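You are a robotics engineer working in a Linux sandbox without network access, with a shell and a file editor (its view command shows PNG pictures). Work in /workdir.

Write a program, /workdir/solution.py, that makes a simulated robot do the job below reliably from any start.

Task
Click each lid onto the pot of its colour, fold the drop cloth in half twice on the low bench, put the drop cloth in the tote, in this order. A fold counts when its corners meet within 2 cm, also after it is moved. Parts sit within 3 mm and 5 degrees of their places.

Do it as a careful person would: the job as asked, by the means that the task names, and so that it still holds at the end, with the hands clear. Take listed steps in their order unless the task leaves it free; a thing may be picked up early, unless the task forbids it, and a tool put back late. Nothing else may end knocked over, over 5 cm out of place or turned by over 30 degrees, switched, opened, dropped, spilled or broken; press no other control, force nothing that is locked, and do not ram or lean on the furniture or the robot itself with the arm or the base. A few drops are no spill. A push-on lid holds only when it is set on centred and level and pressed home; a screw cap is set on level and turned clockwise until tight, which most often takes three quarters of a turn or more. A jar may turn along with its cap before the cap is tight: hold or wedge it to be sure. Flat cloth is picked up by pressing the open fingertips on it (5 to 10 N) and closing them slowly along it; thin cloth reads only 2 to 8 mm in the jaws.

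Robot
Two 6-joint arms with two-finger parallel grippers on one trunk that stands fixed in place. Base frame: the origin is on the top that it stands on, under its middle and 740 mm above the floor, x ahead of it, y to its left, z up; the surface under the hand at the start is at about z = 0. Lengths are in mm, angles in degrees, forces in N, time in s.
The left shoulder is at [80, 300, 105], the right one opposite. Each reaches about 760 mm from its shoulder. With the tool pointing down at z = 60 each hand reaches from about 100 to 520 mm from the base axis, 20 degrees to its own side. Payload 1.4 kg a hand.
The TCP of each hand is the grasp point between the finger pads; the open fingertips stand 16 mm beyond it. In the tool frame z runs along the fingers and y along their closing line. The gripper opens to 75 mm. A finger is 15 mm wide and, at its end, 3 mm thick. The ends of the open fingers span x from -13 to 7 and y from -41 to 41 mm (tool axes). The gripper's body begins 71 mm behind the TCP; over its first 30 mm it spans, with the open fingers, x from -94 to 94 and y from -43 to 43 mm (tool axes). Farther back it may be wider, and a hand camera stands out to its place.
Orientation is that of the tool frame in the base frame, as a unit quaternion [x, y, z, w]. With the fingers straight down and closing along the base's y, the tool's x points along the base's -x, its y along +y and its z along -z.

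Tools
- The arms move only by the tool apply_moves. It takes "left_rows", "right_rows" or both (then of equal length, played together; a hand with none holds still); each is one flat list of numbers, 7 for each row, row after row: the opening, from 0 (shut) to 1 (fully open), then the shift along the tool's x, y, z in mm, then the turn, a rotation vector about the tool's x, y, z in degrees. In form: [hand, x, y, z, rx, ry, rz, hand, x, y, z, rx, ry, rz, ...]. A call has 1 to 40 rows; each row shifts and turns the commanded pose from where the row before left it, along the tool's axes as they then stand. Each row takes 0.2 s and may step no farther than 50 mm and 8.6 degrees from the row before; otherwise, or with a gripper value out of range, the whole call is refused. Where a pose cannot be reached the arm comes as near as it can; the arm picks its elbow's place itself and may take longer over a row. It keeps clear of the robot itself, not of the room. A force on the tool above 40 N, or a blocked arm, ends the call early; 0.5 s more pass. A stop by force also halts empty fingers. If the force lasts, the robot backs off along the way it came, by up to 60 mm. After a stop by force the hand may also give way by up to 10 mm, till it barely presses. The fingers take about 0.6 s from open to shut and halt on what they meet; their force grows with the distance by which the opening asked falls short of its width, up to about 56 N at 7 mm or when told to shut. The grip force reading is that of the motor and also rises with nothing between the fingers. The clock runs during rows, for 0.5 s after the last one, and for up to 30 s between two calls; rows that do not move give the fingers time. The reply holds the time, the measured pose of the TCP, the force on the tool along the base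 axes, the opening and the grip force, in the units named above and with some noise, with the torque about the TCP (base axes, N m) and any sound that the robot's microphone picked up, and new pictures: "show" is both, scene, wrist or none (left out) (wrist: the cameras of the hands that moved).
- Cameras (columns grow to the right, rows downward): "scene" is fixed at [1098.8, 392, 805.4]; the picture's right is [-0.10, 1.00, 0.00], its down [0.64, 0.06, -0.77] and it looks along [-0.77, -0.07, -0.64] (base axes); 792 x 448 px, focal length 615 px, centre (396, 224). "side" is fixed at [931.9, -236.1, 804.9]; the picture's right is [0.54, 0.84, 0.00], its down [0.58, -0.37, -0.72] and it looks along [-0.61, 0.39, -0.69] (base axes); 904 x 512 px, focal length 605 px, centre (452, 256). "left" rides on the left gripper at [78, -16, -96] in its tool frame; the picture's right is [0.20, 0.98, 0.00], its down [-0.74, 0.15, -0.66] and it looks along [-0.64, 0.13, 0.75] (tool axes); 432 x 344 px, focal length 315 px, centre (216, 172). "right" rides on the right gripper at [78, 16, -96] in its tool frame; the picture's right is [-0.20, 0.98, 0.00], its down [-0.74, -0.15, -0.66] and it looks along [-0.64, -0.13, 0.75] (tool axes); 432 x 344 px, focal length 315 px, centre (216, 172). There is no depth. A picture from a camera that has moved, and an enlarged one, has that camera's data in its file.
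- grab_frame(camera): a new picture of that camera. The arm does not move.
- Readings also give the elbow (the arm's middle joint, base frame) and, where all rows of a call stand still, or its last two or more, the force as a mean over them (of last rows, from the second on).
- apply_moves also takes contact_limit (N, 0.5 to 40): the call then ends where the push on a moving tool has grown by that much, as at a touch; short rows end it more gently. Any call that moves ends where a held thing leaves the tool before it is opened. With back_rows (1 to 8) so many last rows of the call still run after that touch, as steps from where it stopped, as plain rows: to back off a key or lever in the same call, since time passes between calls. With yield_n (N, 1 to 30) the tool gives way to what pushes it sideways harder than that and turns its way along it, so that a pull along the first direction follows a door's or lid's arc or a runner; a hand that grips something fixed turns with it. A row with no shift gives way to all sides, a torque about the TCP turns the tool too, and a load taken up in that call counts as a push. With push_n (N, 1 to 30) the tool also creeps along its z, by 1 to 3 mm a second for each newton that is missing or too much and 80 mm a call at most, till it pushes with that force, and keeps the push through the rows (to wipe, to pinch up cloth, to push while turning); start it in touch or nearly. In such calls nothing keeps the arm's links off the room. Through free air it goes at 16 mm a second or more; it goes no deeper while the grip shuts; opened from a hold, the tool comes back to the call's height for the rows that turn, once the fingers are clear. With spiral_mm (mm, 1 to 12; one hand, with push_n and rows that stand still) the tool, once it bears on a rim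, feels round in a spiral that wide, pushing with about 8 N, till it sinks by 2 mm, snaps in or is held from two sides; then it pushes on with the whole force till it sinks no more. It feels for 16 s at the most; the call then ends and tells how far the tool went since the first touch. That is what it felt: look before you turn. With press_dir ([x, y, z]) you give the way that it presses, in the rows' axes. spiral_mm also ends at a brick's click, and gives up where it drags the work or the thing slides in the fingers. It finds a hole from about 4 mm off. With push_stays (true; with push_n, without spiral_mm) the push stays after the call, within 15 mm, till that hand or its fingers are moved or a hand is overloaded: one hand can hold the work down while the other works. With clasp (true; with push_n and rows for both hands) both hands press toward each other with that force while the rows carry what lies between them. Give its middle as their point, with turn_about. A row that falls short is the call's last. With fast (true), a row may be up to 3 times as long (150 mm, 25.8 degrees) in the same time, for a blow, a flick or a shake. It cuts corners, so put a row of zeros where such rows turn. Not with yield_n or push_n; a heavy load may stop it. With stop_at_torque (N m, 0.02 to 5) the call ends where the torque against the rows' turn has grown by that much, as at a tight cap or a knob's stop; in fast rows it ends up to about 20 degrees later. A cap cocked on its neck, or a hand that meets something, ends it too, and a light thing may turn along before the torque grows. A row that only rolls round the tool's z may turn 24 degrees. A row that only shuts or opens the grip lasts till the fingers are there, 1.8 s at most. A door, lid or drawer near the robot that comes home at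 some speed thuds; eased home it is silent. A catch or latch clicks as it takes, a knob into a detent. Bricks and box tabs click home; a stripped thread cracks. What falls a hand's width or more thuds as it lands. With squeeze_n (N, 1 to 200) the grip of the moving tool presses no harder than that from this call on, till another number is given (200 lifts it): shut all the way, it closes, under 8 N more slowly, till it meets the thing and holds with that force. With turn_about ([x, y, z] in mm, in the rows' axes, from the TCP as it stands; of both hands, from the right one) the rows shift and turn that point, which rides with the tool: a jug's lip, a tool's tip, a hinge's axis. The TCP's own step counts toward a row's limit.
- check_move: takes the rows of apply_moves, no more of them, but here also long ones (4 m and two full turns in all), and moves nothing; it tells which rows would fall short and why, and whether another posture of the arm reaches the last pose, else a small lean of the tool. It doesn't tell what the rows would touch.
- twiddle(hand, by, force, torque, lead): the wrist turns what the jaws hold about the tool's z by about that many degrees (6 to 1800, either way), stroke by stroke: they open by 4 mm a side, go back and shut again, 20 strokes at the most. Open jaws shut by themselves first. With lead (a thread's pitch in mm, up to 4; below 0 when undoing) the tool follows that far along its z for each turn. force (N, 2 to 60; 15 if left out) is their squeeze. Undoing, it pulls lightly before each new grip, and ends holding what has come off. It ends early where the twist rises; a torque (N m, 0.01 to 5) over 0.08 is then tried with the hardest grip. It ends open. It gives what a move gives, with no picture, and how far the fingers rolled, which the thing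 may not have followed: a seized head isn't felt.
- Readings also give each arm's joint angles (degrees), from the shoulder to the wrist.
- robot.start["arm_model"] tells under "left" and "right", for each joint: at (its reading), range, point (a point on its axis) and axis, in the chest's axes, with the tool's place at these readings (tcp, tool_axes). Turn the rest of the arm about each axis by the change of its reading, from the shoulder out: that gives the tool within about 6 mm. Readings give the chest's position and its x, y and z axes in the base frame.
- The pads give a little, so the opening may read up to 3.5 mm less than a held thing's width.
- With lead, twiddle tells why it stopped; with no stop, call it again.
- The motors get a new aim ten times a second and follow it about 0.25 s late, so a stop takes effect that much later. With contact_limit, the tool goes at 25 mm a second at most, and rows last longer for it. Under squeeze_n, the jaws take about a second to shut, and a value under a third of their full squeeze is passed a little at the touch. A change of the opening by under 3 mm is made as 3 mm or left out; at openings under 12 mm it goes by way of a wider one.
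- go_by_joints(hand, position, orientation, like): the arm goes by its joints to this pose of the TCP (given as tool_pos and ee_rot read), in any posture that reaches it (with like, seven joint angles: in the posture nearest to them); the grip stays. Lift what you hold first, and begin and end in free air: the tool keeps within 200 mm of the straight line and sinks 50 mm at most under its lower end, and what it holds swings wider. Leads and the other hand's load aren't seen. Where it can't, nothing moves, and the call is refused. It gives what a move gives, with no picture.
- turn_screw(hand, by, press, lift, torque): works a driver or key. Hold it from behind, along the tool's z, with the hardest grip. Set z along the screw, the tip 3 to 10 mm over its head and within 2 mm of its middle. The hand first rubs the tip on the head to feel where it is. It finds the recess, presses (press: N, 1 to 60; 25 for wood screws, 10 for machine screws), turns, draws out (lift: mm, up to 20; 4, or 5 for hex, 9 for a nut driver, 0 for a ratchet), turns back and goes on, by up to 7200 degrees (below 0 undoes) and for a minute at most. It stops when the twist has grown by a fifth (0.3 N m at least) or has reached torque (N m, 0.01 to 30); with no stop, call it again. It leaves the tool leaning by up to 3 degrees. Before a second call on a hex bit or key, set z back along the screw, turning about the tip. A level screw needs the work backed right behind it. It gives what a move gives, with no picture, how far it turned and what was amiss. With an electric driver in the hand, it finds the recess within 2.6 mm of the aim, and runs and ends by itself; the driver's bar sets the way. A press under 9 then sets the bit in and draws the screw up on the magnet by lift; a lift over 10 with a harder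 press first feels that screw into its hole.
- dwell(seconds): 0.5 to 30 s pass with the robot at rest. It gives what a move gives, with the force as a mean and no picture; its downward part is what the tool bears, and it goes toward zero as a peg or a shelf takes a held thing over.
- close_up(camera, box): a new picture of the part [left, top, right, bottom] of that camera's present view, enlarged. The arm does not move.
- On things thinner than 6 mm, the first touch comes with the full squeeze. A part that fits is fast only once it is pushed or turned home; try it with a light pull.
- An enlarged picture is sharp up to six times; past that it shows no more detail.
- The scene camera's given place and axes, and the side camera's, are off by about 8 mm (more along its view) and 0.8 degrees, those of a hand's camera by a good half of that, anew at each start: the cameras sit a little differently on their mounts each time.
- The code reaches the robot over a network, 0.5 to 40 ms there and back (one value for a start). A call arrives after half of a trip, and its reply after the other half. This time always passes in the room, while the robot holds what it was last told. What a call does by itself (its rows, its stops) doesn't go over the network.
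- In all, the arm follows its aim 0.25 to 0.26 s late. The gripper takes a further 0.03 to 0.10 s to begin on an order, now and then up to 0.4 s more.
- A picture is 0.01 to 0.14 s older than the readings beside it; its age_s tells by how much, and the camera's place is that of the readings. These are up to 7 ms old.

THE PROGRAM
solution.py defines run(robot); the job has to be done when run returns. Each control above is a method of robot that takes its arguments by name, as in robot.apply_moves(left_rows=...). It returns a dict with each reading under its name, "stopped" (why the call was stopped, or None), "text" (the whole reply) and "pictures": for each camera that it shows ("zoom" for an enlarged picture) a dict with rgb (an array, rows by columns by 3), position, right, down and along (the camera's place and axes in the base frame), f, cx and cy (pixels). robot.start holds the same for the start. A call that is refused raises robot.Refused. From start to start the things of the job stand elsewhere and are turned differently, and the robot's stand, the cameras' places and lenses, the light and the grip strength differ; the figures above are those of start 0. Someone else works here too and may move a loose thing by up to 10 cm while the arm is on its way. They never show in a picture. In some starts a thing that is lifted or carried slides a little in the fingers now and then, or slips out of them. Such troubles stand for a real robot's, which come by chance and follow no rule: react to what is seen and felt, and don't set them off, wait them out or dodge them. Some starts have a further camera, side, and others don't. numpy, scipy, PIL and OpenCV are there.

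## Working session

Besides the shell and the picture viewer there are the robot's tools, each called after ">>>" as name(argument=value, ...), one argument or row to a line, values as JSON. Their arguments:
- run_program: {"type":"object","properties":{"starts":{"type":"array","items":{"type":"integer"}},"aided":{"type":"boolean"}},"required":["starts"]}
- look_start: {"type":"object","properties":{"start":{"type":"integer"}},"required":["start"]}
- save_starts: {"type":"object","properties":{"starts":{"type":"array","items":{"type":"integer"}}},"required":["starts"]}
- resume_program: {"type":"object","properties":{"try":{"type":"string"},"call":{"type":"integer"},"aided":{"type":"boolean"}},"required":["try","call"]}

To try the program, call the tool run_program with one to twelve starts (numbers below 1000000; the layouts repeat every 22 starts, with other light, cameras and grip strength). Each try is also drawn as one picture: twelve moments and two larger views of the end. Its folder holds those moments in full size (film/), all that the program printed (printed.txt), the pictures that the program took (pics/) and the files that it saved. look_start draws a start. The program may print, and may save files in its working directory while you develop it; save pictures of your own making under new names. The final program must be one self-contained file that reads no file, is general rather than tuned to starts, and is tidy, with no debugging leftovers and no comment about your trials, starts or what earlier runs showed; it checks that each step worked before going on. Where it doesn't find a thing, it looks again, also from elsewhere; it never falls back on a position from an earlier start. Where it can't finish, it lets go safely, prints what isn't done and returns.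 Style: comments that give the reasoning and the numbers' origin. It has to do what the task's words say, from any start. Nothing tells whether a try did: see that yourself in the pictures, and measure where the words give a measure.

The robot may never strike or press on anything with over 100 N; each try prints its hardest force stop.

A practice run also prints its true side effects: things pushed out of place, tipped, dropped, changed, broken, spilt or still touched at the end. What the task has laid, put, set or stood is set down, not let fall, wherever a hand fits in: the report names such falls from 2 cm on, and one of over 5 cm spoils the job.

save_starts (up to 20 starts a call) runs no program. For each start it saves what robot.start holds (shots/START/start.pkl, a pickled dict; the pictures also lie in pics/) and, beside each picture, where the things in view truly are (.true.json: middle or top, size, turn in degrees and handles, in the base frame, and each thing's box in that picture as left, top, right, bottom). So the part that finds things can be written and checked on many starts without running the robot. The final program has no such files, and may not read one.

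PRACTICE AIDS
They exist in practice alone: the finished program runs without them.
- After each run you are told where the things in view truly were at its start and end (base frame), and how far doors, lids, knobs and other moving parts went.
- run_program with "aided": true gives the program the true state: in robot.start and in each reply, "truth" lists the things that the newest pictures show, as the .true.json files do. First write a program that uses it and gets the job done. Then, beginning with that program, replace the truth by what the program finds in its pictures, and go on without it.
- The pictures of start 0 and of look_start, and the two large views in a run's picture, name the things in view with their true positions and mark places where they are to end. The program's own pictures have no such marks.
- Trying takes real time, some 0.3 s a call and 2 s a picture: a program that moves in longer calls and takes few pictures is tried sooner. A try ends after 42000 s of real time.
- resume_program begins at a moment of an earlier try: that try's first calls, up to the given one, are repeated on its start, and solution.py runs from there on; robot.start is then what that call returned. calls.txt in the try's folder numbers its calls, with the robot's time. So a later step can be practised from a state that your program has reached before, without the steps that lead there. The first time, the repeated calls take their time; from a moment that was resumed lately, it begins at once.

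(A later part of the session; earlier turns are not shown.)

```bash
cd /workdir; cat runs/061_start4/printed.txt; head -3 runs/065_start4/calls.txt; grep -n "" runs/061_start4/calls.txt | sed -n '650,662p'; tail -5 runs/065_start4/notes.txt | cut -c1-200; grep -c "" runs/065_start4/calls.txt; tail -1 runs/065_start4/notes.txt | cut -d: -f1;  grep -c "" runs/062_start4/calls.txt; tail -1 runs/062_start4/notes.txt | cut -d: -f1; cat runs/062_start4/printed.txt; sed -n 1,120p src/c_sight.py
```

```text
saved nipped after own call 47
saved once after own call 145
saved over after own call 179
1 1.8 s apply_moves
2 3.6 s apply_moves
3 3.6 s grab_frame
650:650 1054.9 s apply_moves
651:651 1054.9 s grab_frame
652:652 1054.9 s grab_frame
653:653 1056.2 s apply_moves
654:654 1057.6 s apply_moves
655:655 1057.7 s grab_frame
656:656 1057.7 s grab_frame
657:657 1058.4 s apply_moves
658:658 1059.6 s apply_moves
659:659 1061.5 s apply_moves
660:660 1065.3 s apply_moves
661:661 1066.2 s apply_moves
662:662 1069.5 s apply_moves
30: carry {'left': array([389.7, 330.9,  60. ])} gap 475.13 clear [35]
32: carry {'left': array([388.2, 250.9,  13. ])} gap 421.08 clear [55]
37: carry {'left': array([388.6, 250.4,  55.7])} gap 420.61 clear [52]
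40: carry {'left': array([384.1, 251.6, 110. ])} gap 412.73 clear [95]
41: LAB (0, 3) (34, 9, 0, 7, 11, 0) o 0.00 [[7 -7 8] [5 -5 0]] [[1 0 1] [-13 4 1]] [[-87 18 -57] [-82 23 -60]] [[-168 34 -6] [-163 39 -9]] [[-168 34 4] [-163 39 1]]
700
41
723
30
saved twice after own call 30


# ----------------------------------------------------------------------------
# Seeing the coloured things: outlines are matched in pictures, and one least
# squares fit settles the things' places and the errors of cameras and arms.
# ----------------------------------------------------------------------------

# Hue, its spread and the least saturation. Yellow is narrow: bare wood lies next to it.
HUES = {"red": (358, 22, 0.40), "yellow": (52, 11, 0.55),
        "green": (135, 40, 0.28), "blue": (220, 22, 0.42)}
RING = along(np.linspace(0, 2 * np.pi, 48, endpoint=False))


def colour_scores(rgb):
    hsv = cv2.cvtColor(cv2.GaussianBlur(rgb.astype(np.float32) / 255, (0, 0), 0.7),
                       cv2.COLOR_RGB2HSV)
    lit = np.clip(hsv[..., 2] / 0.08 - 1, 0, 1)
    return {name: (np.clip(2 - 1.3 * np.abs((hsv[..., 0] - hue + 180) % 360 - 180) / spread, 0, 1)
                   * np.clip((hsv[..., 1] - saturation) / 0.25 + 0.5, 0, 1) * lit)
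            for name, (hue, spread, saturation) in HUES.items()}


def colour_tints(rgb):
    """How far each pixel leans to each colour, above what bare wood shows. Unlike the
    scores, this still steps at an outline under glare or in deep shade."""
    r, g, b = np.moveaxis(cv2.GaussianBlur(rgb.astype(np.float32), (0, 0), 0.7), 2, 0)
    total = r + g + b + 50
    return {"red": np.maximum((r - g - 0.5 * np.maximum(g - b, 0)) / total, -0.03),
            "yellow": np.maximum((np.minimum(r, g) - b) / total, 0.07),
            "green": np.maximum((g - np.maximum(r, b)) / total, -0.01),
            "blue": np.maximum((b - np.maximum(r, g)) / total, 0.0)}


def shifts(directions):
    """Twists (speed at the origin, turn; one a column) of shifts along these rows."""
    return np.vstack([directions.T, 0 * directions.T])


def turns(axes, points):
    """Twists of turns about axes through points."""
    return np.vstack([np.cross(points, axes).T, axes.T])


class Shot(View):
    """A view that knows where the arms hide things."""

    def __init__(self, picture):
        super().__init__(picture)
        self.hidden = np.zeros(self.rgb.shape[:2], np.uint8)

    @cached_property
    def scores(self):
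        return colour_scores(self.rgb)

    @cached_property
    def tints(self):
        return {colour: tint + 0.04 * self.scores[colour]
                for colour, tint in colour_tints(self.rgb).items()}

    def hide(self, centres, radii, parts):
        depth = (centres - self.place) @ self.axes[2]
        rim = RING[::4] @ self.axes
        for part in parts:
            part = part[depth[part] > 15]
            if len(part):
                pixels = self.pixel(centres[part, None] + radii[part, None, None] * rim)
                pixels = np.clip(pixels, -9000, 9000).reshape(-1, 2).astype(np.int32)
                cv2.fillConvexPoly(self.hidden, cv2.convexHull(pixels), 1)

    def sees(self, points):
        return self.shows(points) & (self.sample(self.hidden, points) == 0)


class FixedShot(Shot):
    def __init__(self, picture, errors, arms):
        super().__init__(picture)
        self.errors = errors
        self.update()
        for arm in arms:
            centres, radii = arm.bulk(arm.q)
            self.hide(centres, radii + 12, ARM_PARTS)

    def update(self):
        (place, axes), error = self.told, self.errors.value
        self.place = place + error[:3] @ axes
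        self.axes = axes @ from_rotvec(error[3:] @ axes).T
        self.twists = {self.errors: np.hstack([shifts(axes), turns(axes, self.place)])}


class HandShot(Shot):
    # What the joints are off in one picture, beyond the arm's error model.
    PLAY = np.array([0.15, 0.06, 0.06, 0.08, 0.08, 0.08]) * DEG

    def __init__(self, picture, arm, other):
        super().__init__(picture)
        self.arm, self.reading, self.slack = arm, arm.reading.copy(), arm.slack
        self.opening = arm.opening
        self.play = Unknown(self.PLAY)
        place, tool = arm.forward(arm.reading)
        self.mount = (self.told[0] + arm.drift - place) @ tool, self.told[1] @ tool
        self.update()
        centres, radii = arm.bulk(arm.q, arm.opening)
        self.hide(centres, radii + arm.blur, ARM_PARTS[-2:])
        centres, radii = other.bulk(other.q)
        self.hide(centres, radii + 12, ARM_PARTS)

    def update(self):
        errors = self.arm.errors
        self.q = self.arm.true_angles(self.reading) - [self.slack, 0, 0, 0, 0, 0] + self.play.value
        points, axes, self.tool = self.arm.chain(self.q)
        self.tcp = points[6]
        self.place = self.tcp + self.tool @ (self.mount[0] + errors.value[12:15])
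        self.axes = self.mount[1] @ (self.tool @ from_rotvec(errors.value[15:18])).T
        joints = turns(axes, points[:6])
        self.twists = {self.play: joints, errors: np.hstack(
            [joints - shifts(self.arm.lever.T), joints * (self.reading - USUAL_POSTURE),
             shifts(self.tool.T), turns(self.tool.T, self.place), shifts(np.eye(3))])}


class Body:
```

```bash
cd /workdir && wc -l src/*.py && cat src/a_core.py src/b_motion.py
```

```text
   312 src/a_core.py
   271 src/b_motion.py
   382 src/c_sight.py
   389 src/d_survey.py
   248 src/e_lids.py
   220 src/f_hands.py
   215 src/g_chart.py
   517 src/h_spread.py
   406 src/i_fold.py
   105 src/j_stow.py
    35 src/z_run.py
  3100 total
import itertools
from contextlib import suppress
from functools import cached_property

import cv2
import numpy as np
from scipy.ndimage import binary_fill_holes, map_coordinates, maximum_filter1d
from scipy.spatial.transform import Rotation

# ----------------------------------------------------------------------------
# Geometry (mm and radians; base frame, the bench top is z = 0)
# ----------------------------------------------------------------------------

DEG = np.pi / 180
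UP = np.array([0.0, 0.0, 1.0])
DOWN = np.diag([-1.0, 1.0, -1.0])  # tool axes: fingers down, closing along y


class Trouble(Exception):
    """A step has not worked; the text says why."""


def unit(v):
    v = np.asarray(v, float)
    return v / np.maximum(np.linalg.norm(v, axis=-1, keepdims=True), 1e-9)


def norm(v):
    return np.linalg.norm(v, axis=-1)


def turn(axis, angle):
    """Rotation matrices about coordinate axis 0, 1 or 2."""
    angle = np.asarray(angle, float)
    i, j = (axis + 1) % 3, (axis + 2) % 3
    m = np.zeros(angle.shape + (3, 3))
    m[..., axis, axis] = 1
    m[..., i, i] = m[..., j, j] = np.cos(angle)
    m[..., j, i] = np.sin(angle)
    m[..., i, j] = -np.sin(angle)
    return m


def from_rotvec(v):
    return Rotation.from_rotvec(v).as_matrix()


def to_rotvec(m):
    return Rotation.from_matrix(m).as_rotvec()


def heading(v):
    v = np.asarray(v, float)
    return np.arctan2(v[..., 1], v[..., 0])


def along(angle):
    """Level unit vectors with these headings."""
    angle = np.asarray(angle, float)
    return np.stack([np.cos(angle), np.sin(angle), 0 * angle], -1)


def wrap(angle):
    return (angle + np.pi) % (2 * np.pi) - np.pi


def at_height(p, z):
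    p = np.asarray(p, float)
    return np.stack([p[..., 0], p[..., 1], z + 0 * p[..., 0]], -1)


def tool_axes(yaw, lean=0.0, swing=0.0):
    """The hand turned by yaw about the vertical, its tips leant ahead about the
    closing line and swung sideways."""
    return turn(2, yaw) @ turn(1, -np.asarray(lean, float)) @ turn(0, swing) @ DOWN


def grid(*axes):
    return [a.ravel() for a in np.meshgrid(*axes, indexing="ij")]


def box_corners(centre, half):
    signs = np.array(list(itertools.product((-1, 1), repeat=3)))
    return np.asarray(centre, float) + signs * half


class Unknown:
    """Numbers for the pictures to settle: what is expected, and how far off they may be."""

    def __init__(self, give, expected=0.0):
        self.give = np.array(give, float)
        self.expected = np.zeros(len(give)) + expected
        self.value = self.expected.copy()


class View:
    """A picture with its pinhole camera; axes has the rows right, down, along."""

    def __init__(self, picture):
        self.rgb = picture["rgb"]
        self.size = np.array(self.rgb.shape[1::-1])
        self.f = picture["f"]
        self.centre = np.array([picture["cx"], picture["cy"]]) - 0.5
        u, _, v = np.linalg.svd([picture["right"], picture["down"], picture["along"]])
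        self.told = np.array(picture["position"], float), u @ v
        self.place, self.axes = self.told

    def pixel(self, points):
        q = (np.asarray(points, float) - self.place) @ self.axes.T
        return self.centre + self.f * q[..., :2] / np.maximum(q[..., 2:], 1.0)

    def ray(self, pixels):
        xy = (np.asarray(pixels, float) - self.centre) / self.f
        return unit(np.concatenate([xy, np.ones_like(xy[..., :1])], -1) @ self.axes)

    def on_level(self, pixels, z):
        d = self.ray(pixels)
        return self.place + d * ((z - self.place[2]) / np.minimum(d[..., 2], -1e-3))[..., None]

    def shows(self, points, border=2):
        u = self.pixel(points)
        return np.all((u > border) & (u < self.size - 1 - border), -1)

    def sample(self, image, points):
        """The image's values at these places in the room, 0 outside the picture."""
        u = self.pixel(points)
        return map_coordinates(image, [u[..., 1], u[..., 0]], order=1)

    def mm_per_pixel(self, point):
        return norm(point - self.place) / self.f


# ----------------------------------------------------------------------------
# One arm: kinematics, the error of its readings, its bulk
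# ----------------------------------------------------------------------------

# Link sizes from robot.start["arm_model"]. The six angles are base yaw, shoulder,
# elbow, wrist pitch, wrist swing and roll, all 0 with the upper arm upright and
# the fingers down.
SHOULDER_OUT, UPPER_ARM, FOREARM, WRIST_DROP = 20.0, 264.0, np.array([245.0, 0, 60]), 74.0
WRIST_TO_TCP = np.array([44.0, 0, 166.3])
TIP = np.array([3.0, 0, 16])  # middle of the fingers' ends, tool axes
JAW = 75.0
# Joint springs in N mm per radian, from motor torque over lag when pressing.
STIFFNESS = np.array([80.0, 80, 80, 10, 10, 10]) * 1000
BACKLASH = 0.25 * DEG  # of the base joint, behind its encoder
USUAL_POSTURE = np.array([0, 22, -10, -12, 0, 0]) * DEG


class Arm:
    def __init__(self, name, reply):
        self.name = name
        self.side = 1 if name == "left" else -1
        yaw = sorted([148 * self.side, -173 * self.side])
        # The elbow is kept 19 degrees short of straight, where the arm is singular.
        self.low = np.array([yaw[0], -88, -57, -178, -88, -118]) * DEG
        self.high = np.array([yaw[1], 118, 85, -2, 88, 118]) * DEG
        # Found by the survey: joint offsets (6), their slopes over the angle (6), the shift (3)
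        # and turn (3) of the camera on its mount, and the TCP's error in the usual posture (3).
        # That error is small however large the offsets are, so they shift the base against it.
        self.errors = Unknown(np.repeat([3 * DEG, 0.7 * DEG, 5, 0.5 * DEG, 5], [6, 6, 3, 3, 3]))
        self.lever = np.zeros((3, 6))
        self.lever = self.jacobian(USUAL_POSTURE, self.forward(USUAL_POSTURE)[0])
        self.blur = 6.0  # how far the fingers may be from where its camera expects them
        self.local = np.zeros(6)  # what the latest close look adds to the error model
        self.slack = 0.0
        self.read(reply)
        self.aim = self.reading.copy()  # what the motors are told
        self.lead = np.zeros(6)  # the part of the aim that only overcomes friction
        self.grip = min(self.opening / JAW, 1.0)
        self.wish = DOWN  # the tool's axes while it carries cloth, as far as the joints allow
        self.hold = None  # how it holds the cloth
        self.dropped = self.base  # where it last let go of the cloth

    @property
    def drift(self):
        return self.errors.value[18:] - self.lever @ self.errors.value[:6]

    @property
    def base(self):
        return self.drift + [60, 300 * self.side, 105]

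    def read(self, reply):
        place = reply[self.name + "_tool_pos"] + self.drift
        axes = Rotation.from_quat(reply[self.name + "_ee_rot"]).as_matrix()
        self.reading = self.inverse(place, axes, clip=True)
        self.opening = reply[self.name + "_opening"]
        self.squeeze = reply[self.name + "_gripper_force"]

    def chain(self, q):
        """Points on the six joints and the TCP, the joints' axes, and the tool's axes."""
        q = np.asarray(q, float)
        r1 = turn(2, q[..., 0])
        r2 = r1 @ turn(1, q[..., 1])
        r3 = r2 @ turn(1, q[..., 2])
        r4 = r3 @ turn(1, q[..., 3])
        r5 = r4 @ turn(0, q[..., 4])
        tool = r5 @ turn(2, q[..., 5]) @ DOWN
        base = self.base
        shoulder = base + SHOULDER_OUT * r1[..., 0]
        elbow = shoulder + UPPER_ARM * r2[..., 2]
        pitch = elbow + r3 @ FOREARM
        wrist = pitch - WRIST_DROP * r4[..., 2]
        points = [base + 0 * wrist, shoulder, elbow, pitch, wrist, wrist,
                  wrist + tool @ WRIST_TO_TCP]
        axes = [r1[..., 2], r1[..., 1], r1[..., 1], r1[..., 1], r4[..., 0], r5[..., 2]]
        return np.stack(points, -2), np.stack(axes, -2), tool

    def forward(self, q):
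        points, _, tool = self.chain(q)
        return points[..., 6, :], tool

    def inverse(self, place, tool, clip=False):
        """Joint angles, elbow up, for TCP poses; NaN where the arm is too short."""
        wrist = place - tool @ WRIST_TO_TCP - self.base
        yaw = heading(wrist)
        m = turn(2, -yaw) @ tool @ DOWN
        pitch = np.arctan2(m[..., 0, 2], m[..., 2, 2])
        out = norm(wrist[..., :2]) - SHOULDER_OUT + WRIST_DROP * np.sin(pitch)
        up = wrist[..., 2] + WRIST_DROP * np.cos(pitch)
        fore = norm(FOREARM)
        cos = (out ** 2 + up ** 2 - UPPER_ARM ** 2 - fore ** 2) / (2 * UPPER_ARM * fore)
        bend = np.arccos(np.clip(cos, -1, 1))
        if not clip:
            bend = np.where(np.abs(cos) > 1, np.nan, bend)
        shoulder = np.arctan2(out, up) - np.arctan2(fore * np.sin(bend),
                                                    UPPER_ARM + fore * np.cos(bend))
        elbow = bend - np.arctan2(FOREARM[0], FOREARM[2])
        return np.stack([yaw, shoulder, elbow, pitch - shoulder - elbow,
                         np.arcsin(np.clip(-m[..., 1, 2], -1, 1)),
                         np.arctan2(m[..., 1, 0], m[..., 1, 1])], -1)

    def for_tip(self, tip, tool):
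        return self.inverse(tip - tool @ TIP, tool)

    def true_angles(self, reading):
        offset, slope = self.errors.value[:12].reshape(2, 6)
        return reading + offset + slope * (reading - USUAL_POSTURE)

    def read_angles(self, q):
        offset, slope = self.errors.value[:12].reshape(2, 6)
        return (q - self.local - offset + slope * USUAL_POSTURE) / (1 + slope)

    @property
    def q(self):
        """Where the links truly are."""
        return self.true_angles(self.reading) + self.local - [self.slack, 0, 0, 0, 0, 0]

    @property
    def pose(self):
        return self.forward(self.q)

    @property
    def tip(self):
        place, tool = self.pose
        return place + tool @ TIP

    def ends(self, margin):
        """The lowest and the highest true angles that leave the joints this margin."""
        return self.true_angles(self.low + margin), self.true_angles(self.high - margin)

    def room_in_joints(self, q):
        """The least angle to a joint's end; negative where q is out of reach."""
        reading = self.read_angles(q)
        room = np.minimum(reading - self.low, self.high - reading).min(-1)
        return np.where(np.isnan(room), -1.0, room)

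    def friction(self, q):
        """How far each joint trails a slow aim. Measured by moving to and fro: the
        shoulder's share grows with the arm's reach, as its load does."""
        reach = norm((self.chain(q)[0][..., 3, :] - self.base)[..., :2])
        trail = np.zeros(np.shape(q)) + [0.2, 0, 0.8, 0.8, 0.9, 0.8]
        trail[..., 1] = np.clip(reach / 500 + 0.3, 0.5, 1.4)
        return trail * DEG

    def jacobian(self, q, point):
        points, axes, _ = self.chain(q)
        return np.cross(axes, point - points[:6]).T

    def hand_bulk(self, opening):
        """Spheres (x, y, z, radius; tool axes) that fill fingers, body and camera."""
        spheres = [(78, -16 * self.side, -100, 17), (40, -8 * self.side, -110, 10),
                   (-44, 0, -105, 34), (-44, 0, -150, 34)]
        for sign in (-1, 1):
            # A finger is a wedge: (z, its two edges in x, its thickness).
            for z, back, front, thick in ((14.5, 0, 5, 3), (6, -6, 5, 5), (-4, -13, 4, 7),
                                          (-18, -23, 2, 11), (-35, -36, -2, 18),
                                          (-55, -62, -8, 26)):
                for x in (back, front):
                    spheres.append((x, sign * (opening + thick) / 2, z, thick / 2))
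            spheres += [(x, sign * y, -80, 13) for x in (-80, -45, -10)
                        for y in (20, max(40, opening / 2 + 22))]
        return np.array(spheres, float)

    def bulk(self, q, opening=None):
        """Centres and radii of spheres that fill the arm; the links' come first."""
        points, axes, tool = self.chain(q)
        shoulder, elbow, pitch, wrist = (points[..., i, :] for i in (1, 2, 3, 4))
        links = [shoulder + (elbow - shoulder) * t for t in (0, 0.25, 0.5, 0.75, 1)]
        links += [elbow + (pitch - elbow) * t for t in (0.25, 0.5, 0.75, 1)]
        links += [wrist, wrist + 50 * axes[..., 4, :]]
        hand = self.hand_bulk(self.grip * JAW if opening is None else opening)
        placed = points[..., 6:, :] + hand[:, :3] @ np.swapaxes(tool, -1, -2)
        radii = np.r_[50, 40, 40, 42, 52, 45, 42, 42, 48, 36, 36, hand[:, 3]]
        return np.concatenate([np.stack(links, -2), placed], -2), radii


LINK_SPHERES = 11
# The spheres of Arm.bulk in convex groups: links, the hand's body, then the two fingers.
ARM_PARTS = [np.r_[0:5], np.r_[4:9], np.r_[8:11], np.r_[9:11, 13:15, 27:33, 45:51],
             np.r_[11:13], np.r_[15:27], np.r_[33:45]]



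# ----------------------------------------------------------------------------
# Moving the arms
# ----------------------------------------------------------------------------

ROW_SHIFT, ROW_TURN = 49.0, 8.4 * DEG  # just under what apply_moves allows


def joint_line(q0, q1):
    steps = int(np.abs(q1 - q0).max() / (1.5 * DEG)) + 2
    return np.linspace(q0, q1, steps)


def pose_line(pose0, pose1, steps=None):
    """Places and tool axes on the straight way between two poses."""
    (p0, r0), (p1, r1) = pose0, pose1
    rotvec = to_rotvec(r0.T @ r1)
    steps = steps or int(max(norm(p1 - p0) / 5, norm(rotvec) / (1.5 * DEG))) + 2
    t = np.linspace(0, 1, steps)[:, None]
    return p0 + (p1 - p0) * t, r0 @ from_rotvec(rotvec * t)


def box_distance(points, centre, yaw, half):
    local = np.abs((points - centre) @ turn(2, yaw)) - half
    return norm(np.maximum(local, 0)) + np.minimum(local.max(-1), 0)


def post_distance(points, centre, radius, top):
    """Distance to an upright cylinder that stands on the bench."""
    out = norm(points[..., :2] - centre[:2]) - radius
    up = points[..., 2] - top
    return np.hypot(np.maximum(out, 0), np.maximum(up, 0)) + np.minimum(np.maximum(out, up), 0)


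class Mover:
    """Plays paths of true joint angles, and knows what the arms may run into."""

    def __init__(self, robot):
        self.robot = robot
        self.reply = robot.start
        self.left, self.right = Arm("left", robot.start), Arm("right", robot.start)
        self.arms = (self.left, self.right)
        self.things = []  # each has a method distance(points)
        self.sounds = ""
        self.stop = None  # why the last move was cut short

    def other(self, arm):
        return self.right if arm is self.left else self.left

    # -- clearance ------------------------------------------------------------

    def clearance(self, arm, q, opening=None, ignore=(), touch=0.0):
        """The arm's least gap to the things, the bench and the robot's fixed parts. The
        fingertips' gap to the bench counts as wider by touch."""
        q = np.nan_to_num(q)
        centres, radii = arm.bulk(q, opening)
        gap = centres[..., 2] + touch * (radii < 6)
        for thing in self.things:
            if thing not in ignore:
                gap = np.minimum(gap, thing.distance(centres))
        # The trunk is a post on a foot. A higher bench with bottles stands behind it. The
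        # radii include the 25 mm or so by which check_move keeps off the robot's own parts.
        origin = np.zeros(3)
        gap = np.minimum(gap, post_distance(centres, origin, 85, 115))
        gap = np.minimum(gap, post_distance(centres, origin, 50, 1500))
        gap = np.minimum(gap, centres[..., 0] + 140)
        gap = np.minimum(gap, post_distance(centres, self.other(arm).base, 75, 170))
        own = post_distance(centres[..., LINK_SPHERES:, :], arm.base, 78, 170)
        upper = norm(centres[..., LINK_SPHERES:, None, :] - centres[..., None, 1:4, :])
        own = np.minimum(own, upper.min(-1) - 62)
        # The two spheres at the shoulder never leave the arm's own foot.
        return np.minimum((gap - radii)[..., 2:].min(-1), (own - radii[LINK_SPHERES:]).min(-1))

    def gap_between(self, arm, q, q_other=None):
        """The least gap between this arm at q and the other one."""
        other = self.other(arm)
        a, ra = arm.bulk(np.nan_to_num(q))
        b, rb = other.bulk(other.q if q_other is None else np.nan_to_num(q_other))
        keep = (ra > 8) | (ra < 2)  # the fingers' middles add nothing here
        d = norm(a[..., keep, None, :] - b[..., None, keep, :]) - ra[keep, None] - rb[keep]
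        return d.min((-1, -2)) - 30  # the robot refuses to bring its arms nearer

    def is_free(self, arm, q, gap=15.0, **options):
        q = np.asarray(q)
        free = np.atleast_1d(arm.room_in_joints(q) > 2.5 * DEG)
        q = np.atleast_2d(q)
        if free.any():
            free[free] = self.clearance(arm, q[free], **options) > gap
        if free.any():
            free[free] = self.gap_between(arm, q[free]) > 15
        return free

    # -- playing rows ---------------------------------------------------------

    def send(self, aims, grips=None, **options):
        """Takes each arm's aims, one a row. False if the robot stopped on the way."""
        count = len(next(iter(aims.values())))
        poses = {arm: arm.forward(np.vstack([arm.aim, aims[arm]])) for arm in aims}
        rows = {arm: [] for arm in aims}
        stride = 3 if options.get("fast") else 1
        for k in range(count):
            steps = {arm: (p[k + 1] - p[k], to_rotvec(r[k].T @ r[k + 1]))
                     for arm, (p, r) in poses.items()}
            parts = int(max(max(norm(shift) / ROW_SHIFT, norm(rotvec) / ROW_TURN)
                            for shift, rotvec in steps.values()) / stride) + 1
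            for arm, (shift, rotvec) in steps.items():
                if grips and arm in grips:
                    arm.grip = float(np.clip(grips[arm][k], 0, 1))
                for i in range(parts):
                    axes = poses[arm][1][k] @ from_rotvec(rotvec * i / parts)
                    rows[arm].append([arm.grip, *(shift @ axes / parts), *(rotvec / parts / DEG)])
        for first in range(0, len(next(iter(rows.values()))), 40):
            try:
                self.take(self.robot.apply_moves(**options, **{
                    arm.name + "_rows": np.round(rows[arm][first:first + 40], 4).ravel().tolist()
                    for arm in rows}))
                short = "out of reach" in self.reply["text"]
                self.stop = self.reply["stopped"] or ("out of reach" if short else None)
            except self.robot.Refused as refusal:
                self.stop = str(refusal)
                note('refused', refusal)
            if self.stop:
                for arm in aims:
                    self.reset_aim(arm)
                return False
        for arm in aims:
            arm.aim = np.array(aims[arm][-1])
        return True

    def reset_aim(self, arm):
        """After a stop the robot's own aim is unknown. Going to where the hand is sets it."""
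        try:
            self.take(self.robot.go_by_joints(
                hand=arm.name, position=self.reply[arm.name + "_tool_pos"],
                orientation=self.reply[arm.name + "_ee_rot"]))
        except self.robot.Refused:
            pass
        arm.aim, arm.lead = arm.reading.copy(), np.zeros(6)

    def take(self, reply):
        self.reply = reply
        self.sounds += " ".join(line for line in reply["text"].split("\n") if "heard" in line)
        for arm in self.arms:
            arm.read(reply)

    def follow(self, paths, speed=180.0, rest=0, ease=(2, 3)):
        """Plays paths of true joint angles (of equal length) together, at this speed of
        the TCP in mm/s, easing in and out over so many rows. Each joint's aim leads by its
        friction."""
        cost = 0
        for arm, path in paths.items():
            if arm.room_in_joints(path).min() < min(arm.room_in_joints(arm.q), 0) - 0.5 * DEG:
                raise Trouble(f"the {arm.name} arm cannot reach")
            place, tool = arm.forward(path)
            angle = norm(to_rotvec(np.swapaxes(tool[:-1], 1, 2) @ tool[1:]))
            angle = np.maximum(angle, np.abs(np.diff(path, axis=0)).max(1) / 1.5)
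            cost = np.maximum(cost, np.maximum(norm(np.diff(place, axis=0)) / (0.2 * speed),
                                               angle / (DEG * np.clip(speed / 25, 3, 7.5))))
        cost = np.r_[0, np.cumsum(cost + 1e-9)]
        rows = np.arange(1, int(cost[-1] + sum(ease) / 2) + 1)
        pace = np.minimum(1, np.minimum(rows / ease[0], rows[::-1] / ease[1]))
        marks = np.cumsum(pace) / pace.sum() * cost[-1]
        aims = {}
        for arm, path in paths.items():
            wanted = arm.read_angles(np.stack([np.interp(marks, cost, j) for j in path.T], 1))
            trail = arm.friction(wanted)
            trail[:, 0] += BACKLASH
            now = arm.reading - [arm.slack, 0, 0, 0, 0, 0]
            # What friction does not explain of the present lag is sag; it holds nearby.
            sag = np.clip(arm.aim - arm.reading - arm.lead, -1.5 * DEG, 1.5 * DEG)
            leads = []
            for step, most in zip(np.diff(np.vstack([now, wanted]), axis=0), trail):
                # The lead builds up over the first half degree of a joint's travel.
                arm.lead = np.clip(arm.lead + 4 * step, -most, most)
                arm.slack = np.clip(arm.slack + 4 * step[0], -BACKLASH, BACKLASH)
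                leads.append(arm.lead)
            fade = np.exp(-norm(wanted - now) / (40 * DEG))[:, None]
            aims[arm] = np.clip(wanted + leads + sag * fade, arm.low, arm.high)
            aims[arm] = np.vstack([aims[arm]] + [aims[arm][-1]] * rest)
        return self.send(aims)

    def wait(self, arm, rows=2):
        return self.send({arm: [arm.aim] * rows})

    def set_jaws(self, openings, rows=1):
        """Brings the jaws of these arms to these widths in so many rows."""
        grips = {arm: np.linspace(arm.grip, width / JAW, rows + 1)[1:]
                 for arm, width in openings.items()}
        return self.send({arm: [arm.aim] * rows for arm in openings}, grips)

    def straight(self, arm, place, tool=None, speed=120.0, rest=0):
        pose = arm.pose
        line = pose_line(pose, (place, pose[1] if tool is None else tool))
        return self.follow({arm: arm.inverse(*line)}, speed, rest)

    def nudge(self, arm, shift):
        """A small, exact shift of the fingertips by the three big joints. A joint that turns
        back must first wind its spring through the friction; that is done in parts, so that
        it does not overshoot."""
        step = np.linalg.solve(arm.jacobian(arm.q, arm.tip)[:, :3], shift)
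        step[np.abs(step) < 0.04 * DEG] = 0
        way, most = np.sign(step), arm.friction(arm.q)[:3] + [BACKLASH, 0, 0]
        wound = way * arm.lead[:3] / most
        lead = np.where(way == 0, arm.lead[:3], way * most * np.clip(wound + 0.25, 0.25, 1))
        start, before = arm.aim, arm.reading
        aim = start + np.r_[0.9 * step + lead - arm.lead[:3], 0, 0, 0]
        played = self.send({arm: [start + (aim - start) * t for t in (0.5, 0.85, 1, 1)]})
        moved = (arm.reading - before)[:3]
        slack = np.clip(arm.slack + moved[0], -BACKLASH, BACKLASH)
        moved[0] -= slack - arm.slack
        arm.slack = slack
        arm.lead[:3] = np.where(way * moved > 0.05 * DEG, way * most,
                                np.clip(lead + 0.9 * step, -most, most))
        return played

    def settle(self, arm, tip, tolerance=1.5, tries=4):
        for _ in range(tries):
            error = tip - arm.tip
            pushing = norm(self.reply[arm.name + "_force"]) > 12
            if norm(error) < tolerance or pushing or not self.nudge(arm, error):
                break

    def bear(self, arm, force, rest_aim, rows=3):
        """Winds the joints' springs so that the fingertips push with just this force. A
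        plain shift of the soft arm into the work would also drag it sideways."""
        aim = rest_aim + arm.jacobian(arm.q, arm.tip).T @ force / STIFFNESS
        return self.send({arm: np.linspace(arm.aim, aim, rows + 1)[1:]})

    # -- free travel ----------------------------------------------------------

    def route(self, arm, goal):
        """A clear path to the goal: the straight one in the joints, or over postures
        with the hand raised and drawn in."""
        start = arm.q

        def wide_enough(gaps, way):
            """25 mm, or near an end of the way as much as is there."""
            ends = np.minimum(gaps[0] + 0.1 * way, max(gaps[-1], 4) + 0.1 * (way[-1] - way))
            return np.all(gaps > np.minimum(25, ends - 4))

        def raised(q, shoulder, elbow):
            pitch = min(-8 * DEG, q[1:4].sum() - (shoulder + elbow) * DEG)
            return np.r_[q[0], shoulder * DEG, elbow * DEG, pitch, 0.5 * q[4], q[5]]

        def lifted(q, by):
            return q - np.array([0, by, by, -by / 2, 0, 0]) * DEG

        options = [[]]
        for by in (6, 12, 20):
            options += [[lifted((start + goal) / 2, by)], [lifted(start, by), lifted(goal, by)]]
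        for posture in ((0, -15), (-20, 0), (-35, 15)):
            high = [raised(start, *posture), raised(goal, *posture)]
            options += [high, [lifted(start, 8), *high, lifted(goal, 8)]]
        for vias in options:
            stops = [start, *(np.clip(via, *arm.ends(6 * DEG)) for via in vias), goal]
            path = np.vstack([joint_line(a, b) for a, b in zip(stops, stops[1:])])
            way = np.r_[0, np.cumsum(norm(np.diff(arm.forward(path)[0], axis=0)))]
            if (wide_enough(self.clearance(arm, path), way)
                    and wide_enough(self.gap_between(arm, path), way)):
                return path
        return None

    def travel(self, arm, goal, speed=240.0, rest=0):
        for _ in range(2):
            path = self.route(arm, goal)
            if path is None:
                raise Trouble(f"no clear way for the {arm.name} arm")
            if self.follow({arm: path}, speed, rest):
                return
        raise Trouble(f"the {arm.name} arm was stopped: {self.stop}")
```

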